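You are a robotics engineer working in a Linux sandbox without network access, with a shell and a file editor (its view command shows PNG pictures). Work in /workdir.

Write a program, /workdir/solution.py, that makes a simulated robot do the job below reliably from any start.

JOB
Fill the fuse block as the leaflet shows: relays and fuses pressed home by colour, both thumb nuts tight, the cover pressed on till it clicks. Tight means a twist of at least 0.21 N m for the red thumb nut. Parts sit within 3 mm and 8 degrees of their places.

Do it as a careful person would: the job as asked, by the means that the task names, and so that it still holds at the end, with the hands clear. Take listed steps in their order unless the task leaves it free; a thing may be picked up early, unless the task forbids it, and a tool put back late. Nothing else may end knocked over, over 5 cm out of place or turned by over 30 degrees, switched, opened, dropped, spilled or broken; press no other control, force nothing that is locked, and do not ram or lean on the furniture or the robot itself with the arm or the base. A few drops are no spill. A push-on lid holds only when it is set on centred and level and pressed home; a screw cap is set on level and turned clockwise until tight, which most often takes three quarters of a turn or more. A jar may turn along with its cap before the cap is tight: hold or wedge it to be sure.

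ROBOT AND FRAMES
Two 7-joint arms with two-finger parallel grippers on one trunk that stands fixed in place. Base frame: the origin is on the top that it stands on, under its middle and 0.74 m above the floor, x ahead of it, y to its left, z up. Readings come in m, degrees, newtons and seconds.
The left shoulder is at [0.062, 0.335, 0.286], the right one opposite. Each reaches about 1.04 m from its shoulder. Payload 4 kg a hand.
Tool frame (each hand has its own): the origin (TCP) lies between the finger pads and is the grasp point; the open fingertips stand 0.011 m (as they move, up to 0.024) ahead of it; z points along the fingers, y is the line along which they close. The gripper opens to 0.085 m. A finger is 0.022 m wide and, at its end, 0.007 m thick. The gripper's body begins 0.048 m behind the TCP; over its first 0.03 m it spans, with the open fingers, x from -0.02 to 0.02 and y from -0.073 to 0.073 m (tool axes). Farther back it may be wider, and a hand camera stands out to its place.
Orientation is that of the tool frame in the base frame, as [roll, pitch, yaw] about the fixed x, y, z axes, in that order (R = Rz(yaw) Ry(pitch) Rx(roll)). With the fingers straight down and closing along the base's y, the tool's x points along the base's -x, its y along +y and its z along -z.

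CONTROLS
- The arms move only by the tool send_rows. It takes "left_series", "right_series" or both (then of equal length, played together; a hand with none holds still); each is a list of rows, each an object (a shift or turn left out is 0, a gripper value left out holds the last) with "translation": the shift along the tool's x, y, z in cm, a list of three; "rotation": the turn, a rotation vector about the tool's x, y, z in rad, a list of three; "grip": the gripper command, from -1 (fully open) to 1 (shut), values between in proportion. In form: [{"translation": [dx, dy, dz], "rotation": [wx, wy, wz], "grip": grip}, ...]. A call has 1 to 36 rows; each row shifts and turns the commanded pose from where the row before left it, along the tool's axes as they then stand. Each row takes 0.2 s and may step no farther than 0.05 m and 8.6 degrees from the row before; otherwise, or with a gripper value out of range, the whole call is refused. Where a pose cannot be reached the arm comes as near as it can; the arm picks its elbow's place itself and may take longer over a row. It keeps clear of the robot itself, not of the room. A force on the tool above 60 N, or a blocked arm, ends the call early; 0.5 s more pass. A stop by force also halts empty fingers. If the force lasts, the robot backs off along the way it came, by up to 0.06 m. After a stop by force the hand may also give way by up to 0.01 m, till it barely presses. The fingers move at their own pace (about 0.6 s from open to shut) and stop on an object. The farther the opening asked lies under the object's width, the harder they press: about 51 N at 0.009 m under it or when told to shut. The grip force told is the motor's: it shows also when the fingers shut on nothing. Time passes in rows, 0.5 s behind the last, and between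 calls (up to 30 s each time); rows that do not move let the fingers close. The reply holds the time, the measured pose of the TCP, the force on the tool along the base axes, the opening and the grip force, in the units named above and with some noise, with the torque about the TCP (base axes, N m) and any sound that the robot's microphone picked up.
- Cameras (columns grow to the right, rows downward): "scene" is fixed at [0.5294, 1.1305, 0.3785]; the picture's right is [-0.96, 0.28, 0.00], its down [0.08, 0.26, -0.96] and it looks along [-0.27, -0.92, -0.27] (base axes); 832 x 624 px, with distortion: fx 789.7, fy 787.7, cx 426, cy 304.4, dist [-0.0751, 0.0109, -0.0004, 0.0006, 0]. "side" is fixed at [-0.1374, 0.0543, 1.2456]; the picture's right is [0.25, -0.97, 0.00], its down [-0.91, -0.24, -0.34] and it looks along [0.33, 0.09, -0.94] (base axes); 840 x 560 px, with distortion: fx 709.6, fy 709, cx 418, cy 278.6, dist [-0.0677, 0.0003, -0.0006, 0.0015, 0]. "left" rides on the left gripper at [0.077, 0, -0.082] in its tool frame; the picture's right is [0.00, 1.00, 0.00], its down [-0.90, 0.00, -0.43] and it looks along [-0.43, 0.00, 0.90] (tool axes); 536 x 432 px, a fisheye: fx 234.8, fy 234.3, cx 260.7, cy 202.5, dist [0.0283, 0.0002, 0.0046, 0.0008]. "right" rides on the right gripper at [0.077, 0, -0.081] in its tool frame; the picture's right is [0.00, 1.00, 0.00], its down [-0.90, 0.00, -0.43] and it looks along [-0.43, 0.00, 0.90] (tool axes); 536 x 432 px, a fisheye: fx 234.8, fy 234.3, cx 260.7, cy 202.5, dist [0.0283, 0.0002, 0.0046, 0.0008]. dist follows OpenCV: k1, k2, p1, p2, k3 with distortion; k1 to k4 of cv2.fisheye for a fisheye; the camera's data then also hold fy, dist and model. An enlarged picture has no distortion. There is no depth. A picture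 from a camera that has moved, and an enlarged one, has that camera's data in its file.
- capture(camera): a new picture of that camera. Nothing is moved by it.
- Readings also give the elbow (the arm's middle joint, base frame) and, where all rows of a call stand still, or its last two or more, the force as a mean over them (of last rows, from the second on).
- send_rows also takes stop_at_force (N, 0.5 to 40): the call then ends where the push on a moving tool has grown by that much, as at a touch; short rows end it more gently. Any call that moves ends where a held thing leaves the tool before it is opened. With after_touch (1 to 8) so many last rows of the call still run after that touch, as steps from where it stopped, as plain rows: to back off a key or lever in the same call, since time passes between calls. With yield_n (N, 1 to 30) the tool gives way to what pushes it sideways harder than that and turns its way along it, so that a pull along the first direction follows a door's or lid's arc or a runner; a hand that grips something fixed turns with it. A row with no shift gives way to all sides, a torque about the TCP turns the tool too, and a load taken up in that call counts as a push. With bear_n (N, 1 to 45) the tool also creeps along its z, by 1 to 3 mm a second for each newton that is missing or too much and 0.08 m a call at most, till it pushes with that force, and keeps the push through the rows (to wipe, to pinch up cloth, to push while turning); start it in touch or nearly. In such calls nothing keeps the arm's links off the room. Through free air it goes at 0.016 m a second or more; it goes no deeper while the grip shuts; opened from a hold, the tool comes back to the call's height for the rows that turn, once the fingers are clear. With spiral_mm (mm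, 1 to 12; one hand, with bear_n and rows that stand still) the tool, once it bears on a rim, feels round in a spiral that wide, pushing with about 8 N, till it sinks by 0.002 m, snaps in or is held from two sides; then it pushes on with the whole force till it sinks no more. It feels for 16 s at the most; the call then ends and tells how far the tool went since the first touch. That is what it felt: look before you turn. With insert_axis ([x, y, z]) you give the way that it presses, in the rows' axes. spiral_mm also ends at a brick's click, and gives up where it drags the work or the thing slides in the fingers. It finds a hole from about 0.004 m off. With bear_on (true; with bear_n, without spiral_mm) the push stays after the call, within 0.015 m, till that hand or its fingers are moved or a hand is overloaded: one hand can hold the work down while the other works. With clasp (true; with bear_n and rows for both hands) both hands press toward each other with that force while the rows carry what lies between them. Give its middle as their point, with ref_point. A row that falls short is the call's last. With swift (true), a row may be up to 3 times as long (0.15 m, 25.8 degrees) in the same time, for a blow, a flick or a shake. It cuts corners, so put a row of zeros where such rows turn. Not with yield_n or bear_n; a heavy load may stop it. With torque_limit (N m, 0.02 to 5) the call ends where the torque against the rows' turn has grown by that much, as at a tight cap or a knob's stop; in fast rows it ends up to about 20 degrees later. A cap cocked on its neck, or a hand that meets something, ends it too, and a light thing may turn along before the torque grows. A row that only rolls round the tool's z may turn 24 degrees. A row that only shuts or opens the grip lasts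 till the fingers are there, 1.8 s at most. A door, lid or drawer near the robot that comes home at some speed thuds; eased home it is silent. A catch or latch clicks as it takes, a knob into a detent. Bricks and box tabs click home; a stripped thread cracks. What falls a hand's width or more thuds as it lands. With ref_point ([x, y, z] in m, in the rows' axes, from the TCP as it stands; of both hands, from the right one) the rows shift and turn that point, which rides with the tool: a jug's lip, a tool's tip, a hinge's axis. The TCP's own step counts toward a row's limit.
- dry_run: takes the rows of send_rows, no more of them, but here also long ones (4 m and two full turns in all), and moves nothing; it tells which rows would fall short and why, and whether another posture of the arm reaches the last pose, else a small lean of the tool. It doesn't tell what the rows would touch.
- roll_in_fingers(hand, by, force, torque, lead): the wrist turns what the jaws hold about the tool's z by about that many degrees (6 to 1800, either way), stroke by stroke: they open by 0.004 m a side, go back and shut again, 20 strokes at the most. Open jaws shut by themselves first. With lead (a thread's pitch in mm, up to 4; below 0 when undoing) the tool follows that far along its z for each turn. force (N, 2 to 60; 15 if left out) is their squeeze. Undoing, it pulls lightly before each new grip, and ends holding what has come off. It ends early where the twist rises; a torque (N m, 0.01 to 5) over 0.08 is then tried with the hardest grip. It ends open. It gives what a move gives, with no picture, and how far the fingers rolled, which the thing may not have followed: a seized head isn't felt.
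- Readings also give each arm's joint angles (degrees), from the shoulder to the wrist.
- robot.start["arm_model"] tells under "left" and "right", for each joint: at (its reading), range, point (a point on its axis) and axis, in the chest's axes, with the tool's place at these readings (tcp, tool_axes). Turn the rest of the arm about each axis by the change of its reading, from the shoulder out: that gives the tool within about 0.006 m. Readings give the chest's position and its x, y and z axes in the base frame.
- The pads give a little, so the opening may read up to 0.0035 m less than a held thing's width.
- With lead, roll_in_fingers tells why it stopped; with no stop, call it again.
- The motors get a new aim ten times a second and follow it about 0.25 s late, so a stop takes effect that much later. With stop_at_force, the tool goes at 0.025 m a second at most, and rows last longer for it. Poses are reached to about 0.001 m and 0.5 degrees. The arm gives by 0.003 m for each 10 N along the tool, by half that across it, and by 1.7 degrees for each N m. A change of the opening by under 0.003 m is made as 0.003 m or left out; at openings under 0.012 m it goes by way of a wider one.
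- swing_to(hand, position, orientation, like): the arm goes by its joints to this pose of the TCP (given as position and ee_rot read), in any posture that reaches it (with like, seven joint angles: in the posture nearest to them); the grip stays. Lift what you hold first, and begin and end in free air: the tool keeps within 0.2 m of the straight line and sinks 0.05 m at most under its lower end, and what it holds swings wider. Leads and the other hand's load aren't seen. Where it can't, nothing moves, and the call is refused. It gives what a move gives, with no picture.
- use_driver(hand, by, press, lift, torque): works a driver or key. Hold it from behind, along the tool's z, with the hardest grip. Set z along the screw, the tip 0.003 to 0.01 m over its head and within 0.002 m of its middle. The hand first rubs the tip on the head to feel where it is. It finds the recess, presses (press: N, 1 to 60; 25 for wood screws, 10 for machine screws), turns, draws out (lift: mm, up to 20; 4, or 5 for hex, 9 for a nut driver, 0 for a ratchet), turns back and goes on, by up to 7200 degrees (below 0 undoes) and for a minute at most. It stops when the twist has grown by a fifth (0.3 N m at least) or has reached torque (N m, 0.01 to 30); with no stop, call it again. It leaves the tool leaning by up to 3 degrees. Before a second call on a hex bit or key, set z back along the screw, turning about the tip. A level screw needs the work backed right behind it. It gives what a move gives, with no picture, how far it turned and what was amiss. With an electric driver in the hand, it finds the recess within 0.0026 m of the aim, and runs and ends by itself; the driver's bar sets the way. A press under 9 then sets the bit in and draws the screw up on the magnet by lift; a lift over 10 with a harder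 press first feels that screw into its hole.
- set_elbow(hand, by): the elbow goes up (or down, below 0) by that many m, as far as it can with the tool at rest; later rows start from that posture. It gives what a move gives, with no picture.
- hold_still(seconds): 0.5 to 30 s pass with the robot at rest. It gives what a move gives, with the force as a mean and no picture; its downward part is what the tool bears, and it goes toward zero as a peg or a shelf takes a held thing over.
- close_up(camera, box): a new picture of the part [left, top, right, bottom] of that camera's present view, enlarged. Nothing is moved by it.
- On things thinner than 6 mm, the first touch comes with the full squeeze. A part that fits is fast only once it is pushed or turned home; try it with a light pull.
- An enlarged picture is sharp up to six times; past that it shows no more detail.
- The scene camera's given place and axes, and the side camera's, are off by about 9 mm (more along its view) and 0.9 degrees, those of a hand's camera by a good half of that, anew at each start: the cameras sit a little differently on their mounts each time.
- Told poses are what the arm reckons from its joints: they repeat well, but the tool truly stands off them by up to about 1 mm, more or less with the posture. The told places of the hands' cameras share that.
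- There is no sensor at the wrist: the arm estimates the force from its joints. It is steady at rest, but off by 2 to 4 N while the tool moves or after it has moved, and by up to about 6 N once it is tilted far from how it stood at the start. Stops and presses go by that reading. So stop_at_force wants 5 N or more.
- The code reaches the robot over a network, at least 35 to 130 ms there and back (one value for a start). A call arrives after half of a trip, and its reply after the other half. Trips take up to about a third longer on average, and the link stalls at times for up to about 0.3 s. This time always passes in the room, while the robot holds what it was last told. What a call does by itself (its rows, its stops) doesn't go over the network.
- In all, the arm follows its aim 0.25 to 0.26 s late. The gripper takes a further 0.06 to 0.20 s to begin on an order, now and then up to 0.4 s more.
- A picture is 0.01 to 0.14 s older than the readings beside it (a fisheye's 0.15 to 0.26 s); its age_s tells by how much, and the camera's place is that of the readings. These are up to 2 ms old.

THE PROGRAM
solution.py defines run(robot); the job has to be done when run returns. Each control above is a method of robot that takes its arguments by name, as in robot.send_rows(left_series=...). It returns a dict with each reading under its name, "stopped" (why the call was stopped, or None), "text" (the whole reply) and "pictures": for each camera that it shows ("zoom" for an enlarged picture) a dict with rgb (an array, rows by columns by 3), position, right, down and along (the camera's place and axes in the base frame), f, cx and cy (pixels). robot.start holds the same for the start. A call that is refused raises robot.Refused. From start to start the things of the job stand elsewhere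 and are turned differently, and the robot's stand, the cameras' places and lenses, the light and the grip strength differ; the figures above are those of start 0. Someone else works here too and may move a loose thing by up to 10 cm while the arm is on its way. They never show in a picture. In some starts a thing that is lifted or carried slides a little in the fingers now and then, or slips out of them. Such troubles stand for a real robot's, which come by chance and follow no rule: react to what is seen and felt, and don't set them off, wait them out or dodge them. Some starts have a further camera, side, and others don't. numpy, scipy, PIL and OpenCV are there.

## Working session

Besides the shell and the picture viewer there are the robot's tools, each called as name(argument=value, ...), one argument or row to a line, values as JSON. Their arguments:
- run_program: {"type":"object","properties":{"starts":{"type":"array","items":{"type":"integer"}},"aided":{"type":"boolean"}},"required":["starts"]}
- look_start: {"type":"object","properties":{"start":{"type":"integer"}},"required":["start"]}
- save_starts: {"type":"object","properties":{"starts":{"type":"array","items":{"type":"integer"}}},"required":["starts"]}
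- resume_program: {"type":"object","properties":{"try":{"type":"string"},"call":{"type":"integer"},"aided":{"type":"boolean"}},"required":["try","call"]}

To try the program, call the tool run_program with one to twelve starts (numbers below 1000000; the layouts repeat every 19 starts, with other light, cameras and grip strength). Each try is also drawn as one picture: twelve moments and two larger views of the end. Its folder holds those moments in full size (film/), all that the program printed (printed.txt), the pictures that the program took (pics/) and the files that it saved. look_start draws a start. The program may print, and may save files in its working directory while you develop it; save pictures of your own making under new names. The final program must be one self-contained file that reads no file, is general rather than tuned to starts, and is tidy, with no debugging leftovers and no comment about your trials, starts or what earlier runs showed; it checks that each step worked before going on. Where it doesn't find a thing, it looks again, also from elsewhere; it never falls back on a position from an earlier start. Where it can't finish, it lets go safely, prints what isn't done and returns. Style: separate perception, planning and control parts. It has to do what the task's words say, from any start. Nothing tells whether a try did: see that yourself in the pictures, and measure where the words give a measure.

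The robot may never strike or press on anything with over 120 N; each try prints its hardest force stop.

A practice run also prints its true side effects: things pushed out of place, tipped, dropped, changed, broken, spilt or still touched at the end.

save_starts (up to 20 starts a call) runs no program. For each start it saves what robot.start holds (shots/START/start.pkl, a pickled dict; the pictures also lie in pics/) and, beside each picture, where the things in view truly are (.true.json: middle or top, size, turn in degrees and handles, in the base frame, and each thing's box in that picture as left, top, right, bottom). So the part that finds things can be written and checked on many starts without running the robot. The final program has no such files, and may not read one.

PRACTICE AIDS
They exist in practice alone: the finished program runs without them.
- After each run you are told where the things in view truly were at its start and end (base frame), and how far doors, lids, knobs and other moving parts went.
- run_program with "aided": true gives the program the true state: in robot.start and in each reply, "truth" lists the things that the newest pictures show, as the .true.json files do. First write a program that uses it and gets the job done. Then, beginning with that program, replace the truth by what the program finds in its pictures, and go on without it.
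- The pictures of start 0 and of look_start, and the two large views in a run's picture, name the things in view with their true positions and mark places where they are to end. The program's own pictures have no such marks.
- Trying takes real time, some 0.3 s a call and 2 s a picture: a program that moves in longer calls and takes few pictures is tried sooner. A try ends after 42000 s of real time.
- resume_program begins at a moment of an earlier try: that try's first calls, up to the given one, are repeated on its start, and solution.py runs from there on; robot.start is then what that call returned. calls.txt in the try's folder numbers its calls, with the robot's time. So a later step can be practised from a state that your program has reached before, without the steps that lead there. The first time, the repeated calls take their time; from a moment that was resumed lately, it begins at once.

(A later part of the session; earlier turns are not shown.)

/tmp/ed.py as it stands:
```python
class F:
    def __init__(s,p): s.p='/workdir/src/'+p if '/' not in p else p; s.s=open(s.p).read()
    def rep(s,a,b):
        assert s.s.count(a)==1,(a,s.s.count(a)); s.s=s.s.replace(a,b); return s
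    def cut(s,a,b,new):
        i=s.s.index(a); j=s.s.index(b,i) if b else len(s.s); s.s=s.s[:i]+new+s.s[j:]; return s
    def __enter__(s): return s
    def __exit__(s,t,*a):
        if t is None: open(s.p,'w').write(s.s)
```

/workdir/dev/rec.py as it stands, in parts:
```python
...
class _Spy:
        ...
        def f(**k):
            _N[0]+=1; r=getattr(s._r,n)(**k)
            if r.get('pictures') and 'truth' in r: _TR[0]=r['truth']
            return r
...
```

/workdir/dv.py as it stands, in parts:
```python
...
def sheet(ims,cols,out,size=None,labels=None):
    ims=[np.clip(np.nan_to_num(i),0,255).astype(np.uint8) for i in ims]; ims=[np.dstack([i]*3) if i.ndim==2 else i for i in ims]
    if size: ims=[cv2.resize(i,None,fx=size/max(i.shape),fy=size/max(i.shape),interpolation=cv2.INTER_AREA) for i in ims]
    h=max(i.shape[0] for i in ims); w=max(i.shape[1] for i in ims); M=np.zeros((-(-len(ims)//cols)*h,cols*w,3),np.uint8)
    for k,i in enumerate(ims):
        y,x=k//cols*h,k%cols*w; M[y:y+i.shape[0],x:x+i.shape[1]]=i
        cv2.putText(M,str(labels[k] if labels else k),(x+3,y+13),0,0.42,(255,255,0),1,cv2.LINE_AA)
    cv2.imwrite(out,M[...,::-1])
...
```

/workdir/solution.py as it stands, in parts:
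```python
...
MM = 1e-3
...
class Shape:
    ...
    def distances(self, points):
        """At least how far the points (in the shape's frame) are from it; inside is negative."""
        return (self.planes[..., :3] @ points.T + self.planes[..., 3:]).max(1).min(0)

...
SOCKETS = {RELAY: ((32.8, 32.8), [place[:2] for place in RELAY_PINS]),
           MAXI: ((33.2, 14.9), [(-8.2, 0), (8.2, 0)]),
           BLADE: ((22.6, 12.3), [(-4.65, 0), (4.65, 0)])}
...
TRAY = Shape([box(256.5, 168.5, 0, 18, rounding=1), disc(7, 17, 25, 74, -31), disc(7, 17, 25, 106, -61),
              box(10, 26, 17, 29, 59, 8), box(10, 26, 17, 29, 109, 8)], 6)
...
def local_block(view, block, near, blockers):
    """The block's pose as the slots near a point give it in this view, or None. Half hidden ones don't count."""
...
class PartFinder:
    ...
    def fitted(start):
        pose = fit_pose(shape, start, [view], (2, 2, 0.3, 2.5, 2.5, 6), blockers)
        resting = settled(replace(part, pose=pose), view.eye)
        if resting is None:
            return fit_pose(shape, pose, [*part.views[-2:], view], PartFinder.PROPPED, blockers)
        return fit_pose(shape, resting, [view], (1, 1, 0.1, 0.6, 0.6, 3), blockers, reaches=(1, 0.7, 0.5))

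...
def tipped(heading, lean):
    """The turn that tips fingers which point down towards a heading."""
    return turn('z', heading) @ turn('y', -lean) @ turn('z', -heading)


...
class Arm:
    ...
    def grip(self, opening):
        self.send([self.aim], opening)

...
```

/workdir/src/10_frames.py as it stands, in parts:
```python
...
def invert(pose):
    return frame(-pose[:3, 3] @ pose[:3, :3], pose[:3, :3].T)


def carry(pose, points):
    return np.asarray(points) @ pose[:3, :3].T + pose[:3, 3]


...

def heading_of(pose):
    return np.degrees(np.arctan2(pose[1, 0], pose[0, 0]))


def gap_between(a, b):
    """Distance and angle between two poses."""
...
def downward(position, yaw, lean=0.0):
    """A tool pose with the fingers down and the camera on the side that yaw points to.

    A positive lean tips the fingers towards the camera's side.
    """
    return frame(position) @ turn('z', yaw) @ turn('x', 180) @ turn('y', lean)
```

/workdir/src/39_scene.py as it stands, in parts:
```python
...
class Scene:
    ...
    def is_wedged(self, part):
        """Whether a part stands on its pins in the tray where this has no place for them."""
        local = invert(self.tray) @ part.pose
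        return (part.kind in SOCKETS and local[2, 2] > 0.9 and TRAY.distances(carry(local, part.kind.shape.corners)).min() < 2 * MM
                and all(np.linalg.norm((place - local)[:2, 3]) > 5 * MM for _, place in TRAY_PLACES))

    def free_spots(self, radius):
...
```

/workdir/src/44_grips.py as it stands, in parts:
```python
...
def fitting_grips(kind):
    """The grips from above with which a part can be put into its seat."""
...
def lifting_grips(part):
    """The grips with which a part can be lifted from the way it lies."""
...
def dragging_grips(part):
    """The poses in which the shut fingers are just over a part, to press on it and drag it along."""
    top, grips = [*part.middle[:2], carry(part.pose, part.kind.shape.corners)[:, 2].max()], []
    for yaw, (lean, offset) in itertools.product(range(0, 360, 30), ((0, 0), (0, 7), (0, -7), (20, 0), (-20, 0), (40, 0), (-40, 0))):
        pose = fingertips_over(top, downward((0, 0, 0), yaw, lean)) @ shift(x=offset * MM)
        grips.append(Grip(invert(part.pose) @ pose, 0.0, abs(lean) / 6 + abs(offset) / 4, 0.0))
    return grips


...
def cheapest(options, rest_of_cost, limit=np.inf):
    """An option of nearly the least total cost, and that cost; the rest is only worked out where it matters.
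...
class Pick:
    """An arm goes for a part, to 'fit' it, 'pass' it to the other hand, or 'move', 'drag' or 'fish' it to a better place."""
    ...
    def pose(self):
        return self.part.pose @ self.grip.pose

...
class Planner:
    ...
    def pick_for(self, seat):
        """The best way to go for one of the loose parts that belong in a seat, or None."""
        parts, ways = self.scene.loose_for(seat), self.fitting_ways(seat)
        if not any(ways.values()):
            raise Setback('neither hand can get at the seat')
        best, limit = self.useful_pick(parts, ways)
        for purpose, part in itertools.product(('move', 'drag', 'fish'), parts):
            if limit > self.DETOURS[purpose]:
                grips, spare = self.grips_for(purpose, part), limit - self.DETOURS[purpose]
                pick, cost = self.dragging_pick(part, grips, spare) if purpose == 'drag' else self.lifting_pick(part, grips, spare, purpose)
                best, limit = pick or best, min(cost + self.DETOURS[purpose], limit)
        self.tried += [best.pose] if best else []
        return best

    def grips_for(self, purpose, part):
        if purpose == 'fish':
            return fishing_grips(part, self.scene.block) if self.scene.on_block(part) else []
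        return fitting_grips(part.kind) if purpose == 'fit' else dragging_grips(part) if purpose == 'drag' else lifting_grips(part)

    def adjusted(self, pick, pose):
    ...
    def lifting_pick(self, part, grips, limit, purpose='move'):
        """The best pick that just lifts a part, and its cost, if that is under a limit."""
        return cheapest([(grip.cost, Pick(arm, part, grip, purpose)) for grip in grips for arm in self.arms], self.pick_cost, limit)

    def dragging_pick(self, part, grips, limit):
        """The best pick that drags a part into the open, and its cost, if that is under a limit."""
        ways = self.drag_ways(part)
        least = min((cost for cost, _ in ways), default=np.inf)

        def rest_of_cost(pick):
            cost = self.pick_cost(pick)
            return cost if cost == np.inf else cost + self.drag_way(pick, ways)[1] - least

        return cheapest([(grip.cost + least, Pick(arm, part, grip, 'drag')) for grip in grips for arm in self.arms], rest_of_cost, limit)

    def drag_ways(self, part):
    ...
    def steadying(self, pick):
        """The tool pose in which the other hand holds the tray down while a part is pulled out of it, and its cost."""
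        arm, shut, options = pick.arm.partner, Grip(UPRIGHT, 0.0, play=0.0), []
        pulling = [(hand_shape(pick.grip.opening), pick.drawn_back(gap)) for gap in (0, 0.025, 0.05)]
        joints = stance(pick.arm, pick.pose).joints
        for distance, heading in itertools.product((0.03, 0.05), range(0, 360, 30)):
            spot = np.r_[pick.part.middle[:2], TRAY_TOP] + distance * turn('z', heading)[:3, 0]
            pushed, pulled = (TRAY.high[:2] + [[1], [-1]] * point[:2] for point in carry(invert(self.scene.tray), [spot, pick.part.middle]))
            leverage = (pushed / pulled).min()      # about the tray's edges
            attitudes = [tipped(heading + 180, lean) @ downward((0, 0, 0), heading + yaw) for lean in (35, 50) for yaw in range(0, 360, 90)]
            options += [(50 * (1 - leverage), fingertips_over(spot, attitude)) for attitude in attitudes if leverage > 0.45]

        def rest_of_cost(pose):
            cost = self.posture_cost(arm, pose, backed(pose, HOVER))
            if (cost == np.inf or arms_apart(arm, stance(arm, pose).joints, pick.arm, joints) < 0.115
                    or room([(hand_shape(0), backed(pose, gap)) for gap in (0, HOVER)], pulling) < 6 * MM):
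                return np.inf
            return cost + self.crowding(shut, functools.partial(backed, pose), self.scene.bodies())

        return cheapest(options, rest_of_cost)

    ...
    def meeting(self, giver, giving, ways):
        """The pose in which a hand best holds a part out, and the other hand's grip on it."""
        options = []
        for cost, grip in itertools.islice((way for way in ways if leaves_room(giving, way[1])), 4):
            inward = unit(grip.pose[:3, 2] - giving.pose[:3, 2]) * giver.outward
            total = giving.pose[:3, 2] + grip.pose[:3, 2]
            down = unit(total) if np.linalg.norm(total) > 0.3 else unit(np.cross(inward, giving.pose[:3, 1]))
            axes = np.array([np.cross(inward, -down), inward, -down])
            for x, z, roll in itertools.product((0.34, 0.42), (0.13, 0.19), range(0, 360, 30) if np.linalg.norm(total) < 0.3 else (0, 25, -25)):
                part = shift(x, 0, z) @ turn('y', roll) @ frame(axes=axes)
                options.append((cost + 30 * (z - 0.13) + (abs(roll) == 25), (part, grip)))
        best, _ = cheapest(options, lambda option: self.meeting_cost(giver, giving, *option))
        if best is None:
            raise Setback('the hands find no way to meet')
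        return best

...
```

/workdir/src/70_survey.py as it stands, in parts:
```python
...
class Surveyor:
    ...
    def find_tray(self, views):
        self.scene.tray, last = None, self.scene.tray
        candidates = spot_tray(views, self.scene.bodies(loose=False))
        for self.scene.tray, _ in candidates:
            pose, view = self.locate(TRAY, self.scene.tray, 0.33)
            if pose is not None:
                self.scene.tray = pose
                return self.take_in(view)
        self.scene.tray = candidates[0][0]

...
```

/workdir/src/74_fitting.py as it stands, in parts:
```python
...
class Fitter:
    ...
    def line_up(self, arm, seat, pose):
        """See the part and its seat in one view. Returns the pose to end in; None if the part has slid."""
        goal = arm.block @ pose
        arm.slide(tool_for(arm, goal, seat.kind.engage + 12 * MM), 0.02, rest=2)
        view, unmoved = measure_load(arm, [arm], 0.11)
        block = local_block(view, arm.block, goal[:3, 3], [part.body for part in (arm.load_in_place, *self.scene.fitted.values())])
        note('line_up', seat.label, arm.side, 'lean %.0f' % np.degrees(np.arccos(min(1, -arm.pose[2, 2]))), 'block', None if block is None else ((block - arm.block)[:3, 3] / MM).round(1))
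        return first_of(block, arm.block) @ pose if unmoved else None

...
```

```bash
cd /workdir && cp solution.py /tmp/before.py && ./py - <<'E'
from ed import F
with F('10_frames.py') as f:
    f.rep("""def heading_of(pose):
    return np.degrees(np.arctan2(pose[1, 0], pose[0, 0]))


""","")
with F('70_survey.py') as f:
    f.rep("        self.scene.tray, last = None, self.scene.tray\n","        self.scene.tray = None\n")
with F('39_scene.py') as f:
    f.rep("""        return (part.kind in SOCKETS and local[2, 2] > 0.9 and TRAY.distances(carry(local, part.kind.shape.corners)).min() < 2 * MM
""","""        return (part.kind in SOCKETS and local[2, 2] > 0.9
                and TRAY.distances(carry(local, part.kind.shape.corners)).min() < 2 * MM
""")
with F('44_grips.py') as f:
    f.rep("""    for yaw, (lean, offset) in itertools.product(range(0, 360, 30), ((0, 0), (0, 7), (0, -7), (20, 0), (-20, 0), (40, 0), (-40, 0))):
""","""    touches = ((0, 0), (0, 7), (0, -7), (20, 0), (-20, 0), (40, 0), (-40, 0))
    for yaw, (lean, offset) in itertools.product(range(0, 360, 30), touches):
""")
    f.rep("""                pick, cost = self.dragging_pick(part, grips, spare) if purpose == 'drag' else self.lifting_pick(part, grips, spare, purpose)
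""","""                pick, cost = (self.dragging_pick(part, grips, spare) if purpose == 'drag'
                              else self.lifting_pick(part, grips, spare, purpose))
""")
    f.rep("""        return fitting_grips(part.kind) if purpose == 'fit' else dragging_grips(part) if purpose == 'drag' else lifting_grips(part)
""","""        if purpose == 'drag':
            return dragging_grips(part)
        return fitting_grips(part.kind) if purpose == 'fit' else lifting_grips(part)
""")
    f.rep("""        return cheapest([(grip.cost, Pick(arm, part, grip, purpose)) for grip in grips for arm in self.arms], self.pick_cost, limit)
""","""        options = [(grip.cost, Pick(arm, part, grip, purpose)) for grip in grips for arm in self.arms]
        return cheapest(options, self.pick_cost, limit)
""")
    f.rep("""        return cheapest([(grip.cost + least, Pick(arm, part, grip, 'drag')) for grip in grips for arm in self.arms], rest_of_cost, limit)
""","""        options = [(grip.cost + least, Pick(arm, part, grip, 'drag')) for grip in grips for arm in self.arms]
        return cheapest(options, rest_of_cost, limit)
""")
    f.rep("""            pushed, pulled = (TRAY.high[:2] + [[1], [-1]] * point[:2] for point in carry(invert(self.scene.tray), [spot, pick.part.middle]))
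""","""            on_tray = carry(invert(self.scene.tray), [spot, pick.part.middle])
            pushed, pulled = (TRAY.high[:2] + [[1], [-1]] * point[:2] for point in on_tray)
""")
    f.rep("""            attitudes = [tipped(heading + 180, lean) @ downward((0, 0, 0), heading + yaw) for lean in (35, 50) for yaw in range(0, 360, 90)]
""","""            attitudes = [tipped(heading + 180, lean) @ downward((0, 0, 0), heading + yaw)
                         for lean in (35, 50) for yaw in range(0, 360, 90)]
""")
    f.rep("""            for x, z, roll in itertools.product((0.34, 0.42), (0.13, 0.19), range(0, 360, 30) if np.linalg.norm(total) < 0.3 else (0, 25, -25)):
""","""            rolls = range(0, 360, 30) if np.linalg.norm(total) < 0.3 else (0, 25, -25)
            for x, z, roll in itertools.product((0.34, 0.42), (0.13, 0.19), rolls):
""")
with F('74_fitting.py') as f:
    f.rep("""        block = local_block(view, arm.block, goal[:3, 3], [part.body for part in (arm.load_in_place, *self.scene.fitted.values())])
""","""        in_front = [part.body for part in (arm.load_in_place, *self.scene.fitted.values())]
        block = local_block(view, arm.block, goal[:3, 3], in_front)
""")
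E
sed -i '1a def heading_of(pose): return np.degrees(np.arctan2(pose[1, 0], pose[0, 0]))' dev/rec.py
python build.py && python -c "import solution" && diff /tmp/before.py solution.py | grep -c '^[<>]' && awk 'length>130' solution.py | wc -l && cp -r src bak/src_053
```

```text
2774 lines
37
0
```

run_program(
  starts=[206,207,208,209,210,211,212,213,214,215,216,217],
)

```text
start 206: the program ran to its end; ended at 1600 s after 734 calls; force stops 0; side effects: none; picture: runs/053_start206/film.png
truly, at the start (base frame, m): main fuse middle [0.349, -0.175, 0.028], turned -88.0 degrees; black plug-in relay middle [0.396, -0.09, 0.025], turned -88.0 degrees; grey plug-in relay middle [0.219, 0.104, 0.014], turned -169.0 degrees; green plug-in relay middle [0.397, -0.137, 0.025], turned -88.0 degrees; black plug-in relay middle [0.399, -0.185, 0.025], turned -88.0 degrees; grey plug-in relay middle [0.394, -0.042, 0.025], turned -88.0 degrees; orange maxi fuse middle [0.337, -0.076, 0.023], turned -88.0 degrees; blue maxi fuse middle [0.209, 0.173, 0.004], turned -146.0 degrees; green maxi fuse middle [0.339, -0.118, 0.023], turned -88.0 degrees; red maxi fuse middle [0.335, -0.034, 0.023], turned -88.0 degrees; red blade fuse middle [0.288, 0.082, 0.002], turned -65.0 degrees; blue blade fuse middle [0.143, -0.012, 0.002], turned -5.0 degrees; beige blade fuse middle [0.152, -0.119, 0.002], turned -163.0 degrees; yellow blade fuse middle [0.167, 0.084, 0.002], turned 127.0 degrees; blue blade fuse middle [0.103, 0.086, 0.002], turned -81.0 degrees; green blade fuse middle [0.28, -0.048, 0.021], turned -88.0 degrees
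truly, at the end (base frame, m): main fuse middle [0.277, 0.159, 0.045], turned -90.0 degrees; black plug-in relay middle [0.359, 0.336, 0.055], turned -90.0 degrees; grey plug-in relay middle [0.359, 0.144, 0.055], turned -90.0 degrees; green plug-in relay middle [0.359, 0.24, 0.055], turned -90.0 degrees; black plug-in relay middle [0.359, 0.192, 0.055], turned -91.0 degrees; grey plug-in relay middle [0.359, 0.288, 0.055], turned -90.0 degrees; orange maxi fuse middle [0.3, 0.343, 0.054], turned 90.0 degrees; blue maxi fuse middle [0.3, 0.304, 0.054], turned 90.0 degrees; green maxi fuse middle [0.3, 0.265, 0.054], turned -90.0 degrees; red maxi fuse middle [0.3, 0.226, 0.054], turned -90.0 degrees; red blade fuse middle [0.263, 0.349, 0.046], turned 90.0 degrees; blue blade fuse middle [0.263, 0.323, 0.046], turned 90.0 degrees; beige blade fuse middle [0.263, 0.297, 0.046], turned 90.0 degrees; yellow blade fuse middle [0.263, 0.271, 0.047], turned 90.0 degrees; blue blade fuse middle [0.263, 0.245, 0.046], turned 90.0 degrees; green blade fuse middle [0.263, 0.219, 0.046], turned -90.0 degrees
The fuse block is filled and covered.

start 207: the program ran to its end; ended at 1876 s after 749 calls; force stops 0; side effects: none; picture: runs/053_start207/film.png
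truly, at the start (base frame, m): main fuse middle [0.333, -0.156, 0.028], turned -90.0 degrees; black plug-in relay middle [0.536, 0.019, 0.014], turned 65.0 degrees; grey plug-in relay middle [0.383, 0.024, 0.025], turned -90.0 degrees; green plug-in relay middle [0.483, -0.1, 0.014], turned -104.0 degrees; black plug-in relay middle [0.594, -0.06, 0.014], turned -64.0 degrees; grey plug-in relay middle [0.465, -0.028, 0.014], turned -5.0 degrees; orange maxi fuse middle [0.325, -0.056, 0.023], turned -90.0 degrees; blue maxi fuse middle [0.321, 0.079, 0.004], turned -108.0 degrees; green maxi fuse middle [0.325, -0.098, 0.023], turned -90.0 degrees; red maxi fuse middle [0.325, -0.014, 0.023], turned -90.0 degrees; red blade fuse middle [0.269, -0.055, 0.021], turned -90.0 degrees; blue blade fuse middle [0.109, 0.086, 0.002], turned -161.0 degrees; beige blade fuse middle [0.269, -0.113, 0.021], turned -90.0 degrees; yellow blade fuse middle [0.269, 0.003, 0.021], turned -90.0 degrees; blue blade fuse middle [0.269, -0.084, 0.021], turned -90.0 degrees; green blade fuse middle [0.269, -0.026, 0.021], turned -90.0 degrees
truly, at the end (base frame, m): main fuse middle [0.277, 0.159, 0.045], turned -90.0 degrees; black plug-in relay middle [0.359, 0.336, 0.055], turned -91.0 degrees; grey plug-in relay middle [0.359, 0.288, 0.055], turned -90.0 degrees; green plug-in relay middle [0.359, 0.24, 0.055], turned -90.0 degrees; black plug-in relay middle [0.665, -0.124, 0.014], turned -64.0 degrees; grey plug-in relay middle [0.359, 0.144, 0.055], turned -90.0 degrees; orange maxi fuse middle [0.3, 0.343, 0.054], turned 90.0 degrees; blue maxi fuse middle [0.3, 0.304, 0.054], turned 90.0 degrees; green maxi fuse middle [0.3, 0.265, 0.054], turned -90.0 degrees; red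 maxi fuse middle [0.3, 0.226, 0.054], turned -90.0 degrees; red blade fuse middle [0.263, 0.349, 0.046], turned -90.0 degrees; blue blade fuse middle [0.263, 0.245, 0.046], turned 90.0 degrees; beige blade fuse middle [0.263, 0.297, 0.046], turned -90.0 degrees; yellow blade fuse middle [0.263, 0.271, 0.046], turned -90.0 degrees; blue blade fuse middle [0.263, 0.323, 0.046], turned -90.0 degrees; green blade fuse middle [0.263, 0.219, 0.046], turned -90.0 degrees
black relay (MAIN): the black relay is no longer where it was
black relay (START): the fingers find no room at the part
black relay (START): the fingers find no room at the part
black relay (START): the fingers find no room at the part
black relay (START): the fingers find no room at the part
black relay (START): the fingers find no room at the part
black relay (START): the fingers find no room at the part
black relay (START): the fingers find no room at the part
black relay (START): the fingers find no room at the part
black relay (START): the fingers find no room at the part
black relay (START): the fingers find no room at the part
black relay (START): the fingers find no room at the part
black relay (START): the fingers find no room at the part
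Not done: black relay (START), black cover (top)

start 208: the program ran to its end; ended at 1652 s after 744 calls; force stops 0; side effects: none; picture: runs/053_start208/film.png
truly, at the start (base frame, m): main fuse middle [0.283, -0.156, 0.028], turned -90.0 degrees; black plug-in relay middle [0.499, -0.075, 0.014], turned 79.0 degrees; grey plug-in relay middle [0.416, 0.097, 0.014], turned 121.0 degrees; green plug-in relay middle [0.333, -0.12, 0.025], turned -90.0 degrees; black plug-in relay middle [0.437, -0.088, 0.014], turned 94.0 degrees; grey plug-in relay middle [0.409, -0.025, 0.014], turned -79.0 degrees; orange maxi fuse middle [0.275, -0.056, 0.023], turned -90.0 degrees; blue maxi fuse middle [0.275, 0.076, 0.004], turned -4.0 degrees; green maxi fuse middle [0.275, -0.098, 0.023], turned -90.0 degrees; red maxi fuse middle [0.275, -0.014, 0.023], turned -90.0 degrees; red blade fuse middle [0.219, -0.055, 0.021], turned -90.0 degrees; blue blade fuse middle [0.138, 0.182, 0.002], turned 65.0 degrees; beige blade fuse middle [0.219, -0.113, 0.021], turned -90.0 degrees; yellow blade fuse middle [0.134, -0.049, 0.002], turned 3.0 degrees; blue blade fuse middle [0.219, -0.084, 0.021], turned -90.0 degrees; green blade fuse middle [0.219, -0.026, 0.021], turned -90.0 degrees
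truly, at the end (base frame, m): main fuse middle [0.227, 0.159, 0.045], turned -90.0 degrees; black plug-in relay middle [0.309, 0.336, 0.055], turned -90.0 degrees; grey plug-in relay middle [0.309, 0.288, 0.055], turned -89.0 degrees; green plug-in relay middle [0.309, 0.24, 0.055], turned -90.0 degrees; black plug-in relay middle [0.309, 0.192, 0.055], turned -90.0 degrees; grey plug-in relay middle [0.309, 0.144, 0.055], turned -90.0 degrees; orange maxi fuse middle [0.25, 0.343, 0.054], turned -90.0 degrees; blue maxi fuse middle [0.25, 0.304, 0.054], turned 90.0 degrees; green maxi fuse middle [0.25, 0.265, 0.054], turned -90.0 degrees; red maxi fuse middle [0.25, 0.226, 0.054], turned -90.0 degrees; red blade fuse middle [0.213, 0.349, 0.046], turned -90.0 degrees; blue blade fuse middle [0.213, 0.245, 0.046], turned 90.0 degrees; beige blade fuse middle [0.213, 0.297, 0.046], turned 90.0 degrees; yellow blade fuse middle [0.213, 0.271, 0.047], turned 90.0 degrees; blue blade fuse middle [0.213, 0.323, 0.046], turned -90.0 degrees; green blade fuse middle [0.213, 0.219, 0.046], turned -90.0 degrees
The fuse block is filled and covered.

start 209: the program ran to its end; ended at 1729 s after 806 calls; force stops 0; side effects: none; picture: runs/053_start209/film.png
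truly, at the start (base frame, m): main fuse middle [0.333, -0.206, 0.028], turned -90.0 degrees; black plug-in relay middle [0.383, -0.122, 0.025], turned -90.0 degrees; grey plug-in relay middle [0.434, 0.095, 0.014], turned -30.0 degrees; green plug-in relay middle [0.383, -0.17, 0.025], turned -90.0 degrees; black plug-in relay middle [0.419, -0.257, 0.017], turned -5.0 degrees; grey plug-in relay middle [0.383, -0.074, 0.025], turned -90.0 degrees; orange maxi fuse middle [0.325, -0.106, 0.023], turned -90.0 degrees; blue maxi fuse middle [0.325, -0.022, 0.023], turned -90.0 degrees; green maxi fuse middle [0.325, -0.148, 0.023], turned -90.0 degrees; red maxi fuse middle [0.325, -0.064, 0.023], turned -90.0 degrees; red blade fuse middle [0.207, -0.046, 0.002], turned -175.0 degrees; blue blade fuse middle [0.16, 0.002, 0.002], turned -151.0 degrees; beige blade fuse middle [0.129, -0.184, 0.002], turned 120.0 degrees; yellow blade fuse middle [0.132, 0.126, 0.002], turned 179.0 degrees; blue blade fuse middle [0.099, -0.113, 0.002], turned -117.0 degrees; green blade fuse middle [0.205, -0.124, 0.002], turned 143.0 degrees
truly, at the end (base frame, m): main fuse middle [0.277, 0.109, 0.045], turned -90.0 degrees; black plug-in relay middle [0.359, 0.286, 0.055], turned -90.0 degrees; grey plug-in relay middle [0.359, 0.094, 0.055], turned -90.0 degrees; green plug-in relay middle [0.359, 0.19, 0.055], turned -90.0 degrees; black plug-in relay middle [0.359, 0.142, 0.055], turned -90.0 degrees; grey plug-in relay middle [0.359, 0.238, 0.055], turned -90.0 degrees; orange maxi fuse middle [0.3, 0.293, 0.054], turned -90.0 degrees; blue maxi fuse middle [0.3, 0.254, 0.054], turned -90.0 degrees; green maxi fuse middle [0.3, 0.215, 0.054], turned -90.0 degrees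; red maxi fuse middle [0.3, 0.176, 0.054], turned -90.0 degrees; red blade fuse middle [0.263, 0.299, 0.046], turned 90.0 degrees; blue blade fuse middle [0.263, 0.273, 0.046], turned 90.0 degrees; beige blade fuse middle [0.263, 0.247, 0.046], turned 90.0 degrees; yellow blade fuse middle [0.263, 0.221, 0.046], turned 90.0 degrees; blue blade fuse middle [0.263, 0.195, 0.046], turned 90.0 degrees; green blade fuse middle [0.263, 0.169, 0.046], turned 90.0 degrees
The fuse block is filled and covered.

start 210: the program ran to its end; ended at 1621 s after 720 calls; force stops 0; side effects: none; picture: runs/053_start210/film.png
truly, at the start (base frame, m): main fuse middle [0.352, -0.202, 0.028], turned -89.0 degrees; black plug-in relay middle [0.4, -0.118, 0.025], turned -89.0 degrees; grey plug-in relay middle [0.398, -0.022, 0.025], turned -89.0 degrees; green plug-in relay middle [0.401, -0.165, 0.025], turned -89.0 degrees; black plug-in relay middle [0.402, -0.213, 0.025], turned -89.0 degrees; grey plug-in relay middle [0.399, -0.07, 0.025], turned -89.0 degrees; orange maxi fuse middle [0.342, -0.103, 0.023], turned -89.0 degrees; blue maxi fuse middle [0.34, -0.019, 0.023], turned -89.0 degrees; green maxi fuse middle [0.343, -0.144, 0.023], turned -89.0 degrees; red maxi fuse middle [0.341, -0.061, 0.023], turned -89.0 degrees; red blade fuse middle [0.112, -0.057, 0.002], turned -159.0 degrees; blue blade fuse middle [0.189, 0.123, 0.002], turned 91.0 degrees; beige blade fuse middle [0.083, -0.129, 0.002], turned 154.0 degrees; yellow blade fuse middle [0.138, 0.133, 0.002], turned -146.0 degrees; blue blade fuse middle [0.286, -0.131, 0.021], turned -89.0 degrees; green blade fuse middle [0.354, 0.097, 0.002], turned -8.0 degrees
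truly, at the end (base frame, m): main fuse middle [0.277, 0.159, 0.045], turned -90.0 degrees; black plug-in relay middle [0.359, 0.336, 0.055], turned -90.0 degrees; grey plug-in relay middle [0.359, 0.288, 0.055], turned -90.0 degrees; green plug-in relay middle [0.359, 0.24, 0.055], turned -90.0 degrees; black plug-in relay middle [0.359, 0.192, 0.055], turned -90.0 degrees; grey plug-in relay middle [0.359, 0.144, 0.055], turned -90.0 degrees; orange maxi fuse middle [0.3, 0.343, 0.054], turned 90.0 degrees; blue maxi fuse middle [0.3, 0.304, 0.054], turned -90.0 degrees; green maxi fuse middle [0.3, 0.265, 0.054], turned -90.0 degrees; red maxi fuse middle [0.3, 0.226, 0.054], turned -90.0 degrees; red blade fuse middle [0.263, 0.349, 0.046], turned 90.0 degrees; blue blade fuse middle [0.263, 0.245, 0.047], turned 90.0 degrees; beige blade fuse middle [0.263, 0.297, 0.046], turned 90.0 degrees; yellow blade fuse middle [0.263, 0.271, 0.046], turned 90.0 degrees; blue blade fuse middle [0.263, 0.323, 0.046], turned -90.0 degrees; green blade fuse middle [0.263, 0.219, 0.046], turned 90.0 degrees
red thumb nut (inner stud): the red thumb nut is no longer where it was
The fuse block is filled and covered.

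start 211: the program ran to its end; ended at 1609 s after 715 calls; force stops 0; side effects: none; picture: runs/053_start211/film.png
truly, at the start (base frame, m): main fuse middle [0.385, -0.223, 0.028], turned -85.0 degrees; black plug-in relay middle [0.428, -0.135, 0.025], turned -85.0 degrees; grey plug-in relay middle [0.419, -0.04, 0.025], turned -85.0 degrees; green plug-in relay middle [0.432, -0.183, 0.025], turned -85.0 degrees; black plug-in relay middle [0.436, -0.231, 0.025], turned -85.0 degrees; grey plug-in relay middle [0.424, -0.087, 0.025], turned -85.0 degrees; orange maxi fuse middle [0.369, -0.124, 0.023], turned -85.0 degrees; blue maxi fuse middle [0.361, -0.041, 0.023], turned -85.0 degrees; green maxi fuse middle [0.372, -0.166, 0.023], turned -85.0 degrees; red maxi fuse middle [0.365, -0.082, 0.023], turned -85.0 degrees; red blade fuse middle [0.09, -0.051, 0.002], turned -125.0 degrees; blue blade fuse middle [0.367, 0.041, 0.002], turned -41.0 degrees; beige blade fuse middle [0.318, -0.186, 0.021], turned -85.0 degrees; yellow blade fuse middle [0.277, 0.037, 0.002], turned -15.0 degrees; blue blade fuse middle [0.121, -0.101, 0.002], turned 174.0 degrees; green blade fuse middle [0.128, 0.075, 0.002], turned -57.0 degrees
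truly, at the end (base frame, m): main fuse middle [0.277, 0.108, 0.045], turned -90.0 degrees; black plug-in relay middle [0.359, 0.286, 0.055], turned -90.0 degrees; grey plug-in relay middle [0.359, 0.238, 0.055], turned -90.0 degrees; green plug-in relay middle [0.359, 0.19, 0.055], turned -90.0 degrees; black plug-in relay middle [0.359, 0.142, 0.055], turned -90.0 degrees; grey plug-in relay middle [0.359, 0.094, 0.055], turned -90.0 degrees; orange maxi fuse middle [0.3, 0.293, 0.054], turned -90.0 degrees; blue maxi fuse middle [0.3, 0.254, 0.054], turned -90.0 degrees; green maxi fuse middle [0.3, 0.215, 0.054], turned -90.0 degrees; red maxi fuse middle [0.3, 0.176, 0.054], turned -90.0 degrees; red blade fuse middle [0.263, 0.299, 0.046], turned 90.0 degrees; blue blade fuse middle [0.263, 0.195, 0.046], turned 90.0 degrees; beige blade fuse middle [0.263, 0.247, 0.046], turned -90.0 degrees; yellow blade fuse middle [0.263, 0.221, 0.046], turned 90.0 degrees; blue blade fuse middle [0.263, 0.273, 0.046], turned 90.0 degrees; green blade fuse middle [0.263, 0.169, 0.046], turned 90.0 degrees
The fuse block is filled and covered.

start 212: the program ran to its end; ended at 4745 s after 2227 calls; force stops 0; side effects: none; picture: runs/053_start212/film.png
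truly, at the start (base frame, m): main fuse middle [0.333, -0.156, 0.028], turned -90.0 degrees; black plug-in relay middle [0.383, -0.072, 0.025], turned -90.0 degrees; grey plug-in relay middle [0.417, 0.085, 0.014], turned 153.0 degrees; green plug-in relay middle [0.383, -0.12, 0.025], turned -90.0 degrees; black plug-in relay middle [0.383, -0.168, 0.025], turned -90.0 degrees; grey plug-in relay middle [0.383, -0.024, 0.025], turned -90.0 degrees; orange maxi fuse middle [0.325, -0.056, 0.023], turned -90.0 degrees; blue maxi fuse middle [0.325, 0.028, 0.023], turned -90.0 degrees; green maxi fuse middle [0.325, -0.098, 0.023], turned -90.0 degrees; red maxi fuse middle [0.325, -0.014, 0.023], turned -90.0 degrees; red blade fuse middle [0.269, -0.055, 0.021], turned -90.0 degrees; blue blade fuse middle [0.137, 0.128, 0.002], turned -174.0 degrees; beige blade fuse middle [0.09, -0.099, 0.002], turned 114.0 degrees; yellow blade fuse middle [0.131, 0.036, 0.002], turned 21.0 degrees; blue blade fuse middle [0.196, -0.113, 0.002], turned 176.0 degrees; green blade fuse middle [0.174, -0.018, 0.002], turned -175.0 degrees
truly, at the end (base frame, m): main fuse middle [0.276, 0.158, 0.045], turned -90.0 degrees; black plug-in relay middle [0.359, 0.336, 0.055], turned -90.0 degrees; grey plug-in relay middle [0.359, 0.144, 0.055], turned -90.0 degrees; green plug-in relay middle [0.359, 0.24, 0.055], turned -90.0 degrees; black plug-in relay middle [0.359, 0.192, 0.055], turned -90.0 degrees; grey plug-in relay middle [0.359, 0.288, 0.055], turned -90.0 degrees; orange maxi fuse middle [0.3, 0.343, 0.054], turned 90.0 degrees; blue maxi fuse middle [0.3, 0.304, 0.054], turned -90.0 degrees; green maxi fuse middle [0.3, 0.265, 0.054], turned -90.0 degrees; red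 maxi fuse middle [0.3, 0.226, 0.054], turned -90.0 degrees; red blade fuse middle [0.263, 0.349, 0.046], turned -90.0 degrees; blue blade fuse middle [0.263, 0.245, 0.046], turned -90.0 degrees; beige blade fuse middle [0.263, 0.297, 0.046], turned -90.0 degrees; yellow blade fuse middle [0.263, 0.271, 0.046], turned 90.0 degrees; blue blade fuse middle [0.263, 0.323, 0.046], turned 90.0 degrees; green blade fuse middle [0.263, 0.219, 0.046], turned 90.0 degrees
red thumb nut (inner stud): the red thumb nut is no longer where it was
grey relay (SPARK): the grey relay does not stay put in the fingers
orange maxi fuse (40 A): the orange maxi fuse is not home
orange maxi fuse (40 A): the orange maxi fuse is no longer where it was
orange maxi fuse (40 A): the orange maxi fuse does not stay put in the fingers
orange maxi fuse (40 A): the right hand did not get through: it fell short
orange maxi fuse (40 A): the orange maxi fuse does not stay put in the fingers
orange maxi fuse (40 A): the right arm was stopped: stopped (right hand): the held thing left the tool; the commanded pose is now the measured one
red maxi fuse (50 A): the red maxi fuse is not home
red maxi fuse (50 A): the red maxi fuse is not home
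red maxi fuse (50 A): the red maxi fuse is not home
red maxi fuse (50 A): the red maxi fuse is not home
red maxi fuse (50 A): the red maxi fuse is not home
red maxi fuse (50 A): the right hand did not get through: it fell short
beige blade fuse (5 A): the beige blade fuse is not home
beige blade fuse (5 A): the beige blade fuse does not lie as it seemed to
beige blade fuse (5 A): the right hand did not get hold of the beige blade fuse
beige blade fuse (5 A): the right hand did not get hold of the beige blade fuse
beige blade fuse (5 A): the right hand did not get hold of the beige blade fuse
beige blade fuse (5 A): the right hand did not get hold of the beige blade fuse
blue blade fuse (15 A): the right hand did not get hold of the blue blade fuse
blue blade fuse (15 A): the right hand did not get hold of the blue blade fuse
blue blade fuse (15 A): the right hand did not get hold of the blue blade fuse
blue blade fuse (15 A): the right hand did not get hold of the blue blade fuse
blue blade fuse (15 A): the right hand did not get hold of the blue blade fuse
blue blade fuse (15 A): the right hand did not get hold of the blue blade fuse
beige blade fuse (5 A): the part is not where it seemed to be
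blue blade fuse (15 A): the blue blade fuse does not stay put in the fingers
blue blade fuse (15 A): the right hand did not get hold of the blue blade fuse
The fuse block is filled and covered.

start 213: the program ran to its end; ended at 1588 s after 719 calls; force stops 0; side effects: none; picture: runs/053_start213/film.png
truly, at the start (base frame, m): main fuse middle [0.333, -0.156, 0.028], turned -90.0 degrees; black plug-in relay middle [0.383, -0.072, 0.025], turned -90.0 degrees; grey plug-in relay middle [0.441, 0.036, 0.014], turned 104.0 degrees; green plug-in relay middle [0.509, -0.129, 0.014], turned -121.0 degrees; black plug-in relay middle [0.36, -0.227, 0.014], turned 163.0 degrees; grey plug-in relay middle [0.383, -0.024, 0.025], turned -90.0 degrees; orange maxi fuse middle [0.325, -0.056, 0.023], turned -90.0 degrees; blue maxi fuse middle [0.325, 0.028, 0.023], turned -90.0 degrees; green maxi fuse middle [0.325, -0.098, 0.023], turned -90.0 degrees; red maxi fuse middle [0.325, -0.014, 0.023], turned -90.0 degrees; red blade fuse middle [0.178, -0.039, 0.002], turned 165.0 degrees; blue blade fuse middle [0.269, 0.032, 0.021], turned -90.0 degrees; beige blade fuse middle [0.269, -0.113, 0.021], turned -90.0 degrees; yellow blade fuse middle [0.269, 0.003, 0.021], turned -90.0 degrees; blue blade fuse middle [0.095, -0.083, 0.002], turned -42.0 degrees; green blade fuse middle [0.269, -0.026, 0.021], turned -90.0 degrees
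truly, at the end (base frame, m): main fuse middle [0.277, 0.159, 0.045], turned -90.0 degrees; black plug-in relay middle [0.359, 0.336, 0.055], turned -90.0 degrees; grey plug-in relay middle [0.673, -0.176, 0.018], turned -93.0 degrees; green plug-in relay middle [0.359, 0.24, 0.055], turned -90.0 degrees; black plug-in relay middle [0.359, 0.192, 0.055], turned -90.0 degrees; grey plug-in relay middle [0.359, 0.288, 0.055], turned -90.0 degrees; orange maxi fuse middle [0.3, 0.343, 0.054], turned -90.0 degrees; blue maxi fuse middle [0.3, 0.304, 0.054], turned -90.0 degrees; green maxi fuse middle [0.3, 0.265, 0.054], turned -90.0 degrees; red maxi fuse middle [0.3, 0.226, 0.054], turned -90.0 degrees; red blade fuse middle [0.263, 0.349, 0.046], turned 90.0 degrees; blue blade fuse middle [0.263, 0.323, 0.046], turned -90.0 degrees; beige blade fuse middle [0.263, 0.297, 0.046], turned -90.0 degrees; yellow blade fuse middle [0.263, 0.271, 0.046], turned -90.0 degrees; blue blade fuse middle [0.263, 0.245, 0.046], turned 90.0 degrees; green blade fuse middle [0.263, 0.219, 0.046], turned -90.0 degrees
green relay (FAN): the right arm was stopped: stopped (right hand): the held thing left the tool; the commanded pose is now the measured one
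grey relay (SPARK): the right arm was stopped: stopped (right hand): the held thing left the tool; the commanded pose is now the measured one
grey relay (SPARK): no camera gets a view of [ 0.67 -0.17  0.01]
grey relay (SPARK): no camera gets a view of [ 0.67 -0.17  0.01]
grey relay (SPARK): no camera gets a view of [ 0.67 -0.17  0.01]
grey relay (SPARK): no camera gets a view of [ 0.67 -0.17  0.01]
grey relay (SPARK): no camera gets a view of [ 0.67 -0.17  0.01]
grey relay (SPARK): no camera gets a view of [ 0.67 -0.17  0.01]
grey relay (SPARK): no camera gets a view of [ 0.67 -0.17  0.01]
grey relay (SPARK): no camera gets a view of [ 0.67 -0.17  0.01]
grey relay (SPARK): no camera gets a view of [ 0.67 -0.17  0.01]
grey relay (SPARK): no camera gets a view of [ 0.67 -0.17  0.01]
grey relay (SPARK): no camera gets a view of [ 0.67 -0.17  0.01]
Not done: grey relay (SPARK), black cover (top)

start 214: the program ran to its end; ended at 1617 s after 718 calls; force stops 0; side effects: none; picture: runs/053_start214/film.png
truly, at the start (base frame, m): main fuse middle [0.333, -0.156, 0.028], turned -90.0 degrees; black plug-in relay middle [0.383, -0.072, 0.025], turned -90.0 degrees; grey plug-in relay middle [0.448, 0.075, 0.014], turned 85.0 degrees; green plug-in relay middle [0.383, -0.12, 0.025], turned -90.0 degrees; black plug-in relay middle [0.425, -0.263, 0.014], turned -25.0 degrees; grey plug-in relay middle [0.383, -0.024, 0.025], turned -90.0 degrees; orange maxi fuse middle [0.325, -0.056, 0.023], turned -90.0 degrees; blue maxi fuse middle [0.325, 0.028, 0.023], turned -90.0 degrees; green maxi fuse middle [0.325, -0.098, 0.023], turned -90.0 degrees; red maxi fuse middle [0.325, -0.014, 0.023], turned -90.0 degrees; red blade fuse middle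 [0.269, -0.055, 0.021], turned -90.0 degrees; blue blade fuse middle [0.158, 0.082, 0.002], turned -34.0 degrees; beige blade fuse middle [0.161, -0.079, 0.002], turned -142.0 degrees; yellow blade fuse middle [0.298, -0.028, 0.021], turned -78.0 degrees; blue blade fuse middle [0.269, -0.084, 0.021], turned -90.0 degrees; green blade fuse middle [0.269, -0.026, 0.021], turned -90.0 degrees
truly, at the end (base frame, m): main fuse middle [0.277, 0.159, 0.045], turned -90.0 degrees; black plug-in relay middle [0.359, 0.336, 0.055], turned -90.0 degrees; grey plug-in relay middle [0.359, 0.144, 0.055], turned -90.0 degrees; green plug-in relay middle [0.359, 0.24, 0.055], turned -91.0 degrees; black plug-in relay middle [0.359, 0.192, 0.055], turned -90.0 degrees; grey plug-in relay middle [0.359, 0.288, 0.055], turned -91.0 degrees; orange maxi fuse middle [0.3, 0.343, 0.054], turned 90.0 degrees; blue maxi fuse middle [0.3, 0.304, 0.054], turned -90.0 degrees; green maxi fuse middle [0.3, 0.265, 0.054], turned -90.0 degrees; red maxi fuse middle [0.3, 0.226, 0.054], turned -90.0 degrees; red blade fuse middle [0.263, 0.349, 0.046], turned -90.0 degrees; blue blade fuse middle [0.263, 0.245, 0.047], turned 90.0 degrees; beige blade fuse middle [0.263, 0.297, 0.046], turned 90.0 degrees; yellow blade fuse middle [0.263, 0.271, 0.046], turned -90.0 degrees; blue blade fuse middle [0.263, 0.323, 0.046], turned -90.0 degrees; green blade fuse middle [0.263, 0.219, 0.046], turned -90.0 degrees
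yellow blade fuse (20 A): the right hand did not get hold of the yellow blade fuse
The fuse block is filled and covered.

start 215: the program ran to its end; ended at 1832 s after 860 calls; force stops 0; side effects: none; picture: runs/053_start215/film.png
truly, at the start (base frame, m): main fuse middle [0.283, -0.206, 0.028], turned -90.0 degrees; black plug-in relay middle [0.333, -0.122, 0.025], turned -90.0 degrees; grey plug-in relay middle [0.396, -0.036, 0.014], turned -55.0 degrees; green plug-in relay middle [0.333, -0.17, 0.025], turned -90.0 degrees; black plug-in relay middle [0.39, -0.269, 0.014], turned 165.0 degrees; grey plug-in relay middle [0.333, -0.074, 0.025], turned -90.0 degrees; orange maxi fuse middle [0.275, -0.106, 0.023], turned -90.0 degrees; blue maxi fuse middle [0.305, 0.037, 0.004], turned -27.0 degrees; green maxi fuse middle [0.275, -0.148, 0.023], turned -90.0 degrees; red maxi fuse middle [0.275, -0.064, 0.023], turned -90.0 degrees; red blade fuse middle [0.087, 0.003, 0.002], turned -30.0 degrees; blue blade fuse middle [0.124, 0.055, 0.002], turned 124.0 degrees; beige blade fuse middle [-0.001, -0.087, 0.002], turned 8.0 degrees; yellow blade fuse middle [0.125, 0.155, 0.002], turned -56.0 degrees; blue blade fuse middle [0.153, -0.042, 0.002], turned -162.0 degrees; green blade fuse middle [0.219, -0.076, 0.021], turned -90.0 degrees
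truly, at the end (base frame, m): main fuse middle [0.227, 0.109, 0.045], turned -90.0 degrees; black plug-in relay middle [0.309, 0.286, 0.055], turned -90.0 degrees; grey plug-in relay middle [0.309, 0.094, 0.055], turned -90.0 degrees; green plug-in relay middle [0.309, 0.19, 0.055], turned -90.0 degrees; black plug-in relay middle [0.309, 0.142, 0.055], turned -90.0 degrees; grey plug-in relay middle [0.309, 0.238, 0.055], turned -90.0 degrees; orange maxi fuse middle [0.25, 0.293, 0.054], turned -90.0 degrees; blue maxi fuse middle [0.25, 0.254, 0.054], turned 90.0 degrees; green maxi fuse middle [0.25, 0.215, 0.054], turned -90.0 degrees; red maxi fuse middle [0.25, 0.176, 0.054], turned -90.0 degrees; red blade fuse middle [0.213, 0.299, 0.046], turned -90.0 degrees; blue blade fuse middle [0.213, 0.195, 0.046], turned 90.0 degrees; beige blade fuse middle [0.213, 0.247, 0.046], turned 90.0 degrees; yellow blade fuse middle [0.213, 0.221, 0.047], turned 90.0 degrees; blue blade fuse middle [0.213, 0.273, 0.046], turned 90.0 degrees; green blade fuse middle [0.213, 0.169, 0.046], turned -90.0 degrees
The fuse block is filled and covered.

start 216: the program ran to its end; ended at 1614 s after 735 calls; force stops 0; side effects: none; picture: runs/053_start216/film.png
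truly, at the start (base frame, m): main fuse middle [0.333, -0.156, 0.028], turned -90.0 degrees; black plug-in relay middle [0.383, -0.072, 0.025], turned -90.0 degrees; grey plug-in relay middle [0.383, 0.024, 0.025], turned -90.0 degrees; green plug-in relay middle [0.383, -0.12, 0.025], turned -90.0 degrees; black plug-in relay middle [0.484, -0.158, 0.014], turned -45.0 degrees; grey plug-in relay middle [0.481, 0.026, 0.014], turned -50.0 degrees; orange maxi fuse middle [0.325, -0.056, 0.023], turned -90.0 degrees; blue maxi fuse middle [0.325, 0.028, 0.023], turned -90.0 degrees; green maxi fuse middle [0.325, -0.098, 0.023], turned -90.0 degrees; red maxi fuse middle [0.325, -0.014, 0.023], turned -90.0 degrees; red blade fuse middle [0.126, -0.038, 0.002], turned 103.0 degrees; blue blade fuse middle [0.15, 0.091, 0.002], turned -31.0 degrees; beige blade fuse middle [0.103, -0.095, 0.002], turned 23.0 degrees; yellow blade fuse middle [0.099, 0.082, 0.002], turned 51.0 degrees; blue blade fuse middle [0.078, -0.029, 0.002], turned 78.0 degrees; green blade fuse middle [0.269, -0.026, 0.021], turned -90.0 degrees
truly, at the end (base frame, m): main fuse middle [0.277, 0.159, 0.045], turned -90.0 degrees; black plug-in relay middle [0.359, 0.336, 0.055], turned -90.0 degrees; grey plug-in relay middle [0.359, 0.288, 0.055], turned -90.0 degrees; green plug-in relay middle [0.359, 0.24, 0.055], turned -90.0 degrees; black plug-in relay middle [0.359, 0.192, 0.055], turned -90.0 degrees; grey plug-in relay middle [0.359, 0.144, 0.055], turned -90.0 degrees; orange maxi fuse middle [0.3, 0.343, 0.054], turned -90.0 degrees; blue maxi fuse middle [0.3, 0.304, 0.054], turned -90.0 degrees; green maxi fuse middle [0.3, 0.265, 0.054], turned -90.0 degrees; red maxi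 fuse middle [0.3, 0.226, 0.054], turned -90.0 degrees; red blade fuse middle [0.263, 0.349, 0.046], turned 90.0 degrees; blue blade fuse middle [0.263, 0.323, 0.047], turned 90.0 degrees; beige blade fuse middle [0.263, 0.297, 0.046], turned 90.0 degrees; yellow blade fuse middle [0.263, 0.271, 0.046], turned 90.0 degrees; blue blade fuse middle [0.263, 0.245, 0.046], turned 90.0 degrees; green blade fuse middle [0.263, 0.219, 0.046], turned -90.0 degrees
red thumb nut (outer stud): the red thumb nut is no longer where it was
The fuse block is filled and covered.

start 217: the program ran to its end; ended at 1806 s after 815 calls; force stops 0; side effects: none; picture: runs/053_start217/film.png
truly, at the start (base frame, m): main fuse middle [0.333, -0.156, 0.028], turned -90.0 degrees; black plug-in relay middle [0.516, -0.068, 0.014], turned 172.0 degrees; grey plug-in relay middle [0.393, 0.084, 0.014], turned 170.0 degrees; green plug-in relay middle [0.549, -0.011, 0.014], turned -177.0 degrees; black plug-in relay middle [0.37, -0.25, 0.014], turned 122.0 degrees; grey plug-in relay middle [0.453, 0.02, 0.014], turned 115.0 degrees; orange maxi fuse middle [0.325, -0.056, 0.023], turned -90.0 degrees; blue maxi fuse middle [0.324, 0.082, 0.004], turned 149.0 degrees; green maxi fuse middle [0.325, -0.098, 0.023], turned -90.0 degrees; red maxi fuse middle [0.325, -0.014, 0.023], turned -90.0 degrees; red blade fuse middle [0.269, -0.055, 0.021], turned -90.0 degrees; blue blade fuse middle [0.255, 0.091, 0.002], turned -141.0 degrees; beige blade fuse middle [0.269, -0.113, 0.021], turned -90.0 degrees; yellow blade fuse middle [0.182, 0.102, 0.002], turned -95.0 degrees; blue blade fuse middle [0.269, -0.084, 0.021], turned -90.0 degrees; green blade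 fuse middle [0.221, -0.068, 0.002], turned -30.0 degrees
truly, at the end (base frame, m): main fuse middle [0.277, 0.159, 0.045], turned -90.0 degrees; black plug-in relay middle [0.359, 0.336, 0.055], turned -90.0 degrees; grey plug-in relay middle [0.359, 0.144, 0.055], turned -90.0 degrees; green plug-in relay middle [0.359, 0.24, 0.055], turned -90.0 degrees; black plug-in relay middle [0.359, 0.192, 0.055], turned -90.0 degrees; grey plug-in relay middle [0.359, 0.288, 0.055], turned -90.0 degrees; orange maxi fuse middle [0.3, 0.343, 0.054], turned -90.0 degrees; blue maxi fuse middle [0.3, 0.304, 0.054], turned 90.0 degrees; green maxi fuse middle [0.3, 0.265, 0.054], turned -90.0 degrees; red maxi fuse middle [0.3, 0.226, 0.054], turned -90.0 degrees; red blade fuse middle [0.263, 0.349, 0.046], turned -90.0 degrees; blue blade fuse middle [0.263, 0.245, 0.046], turned 90.0 degrees; beige blade fuse middle [0.263, 0.297, 0.046], turned -90.0 degrees; yellow blade fuse middle [0.263, 0.271, 0.046], turned 90.0 degrees; blue blade fuse middle [0.263, 0.323, 0.046], turned -90.0 degrees; green blade fuse middle [0.263, 0.219, 0.046], turned 90.0 degrees
black relay (MAIN): the black relay is no longer where it was
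The fuse block is filled and covered.
```

```bash
cd /workdir
cmp solution.py runs/053_start217/solution.py && echo same; ./py - <<'E'
from dv import *
ims=[cv2.imread(sorted(glob.glob(f'runs/053_start{s}/film/*.png'))[-1])[...,::-1] for s in (207,213)]
sheet(ims,2,'/tmp/v.png',700,['207','213'])
E
```

```text
same
```

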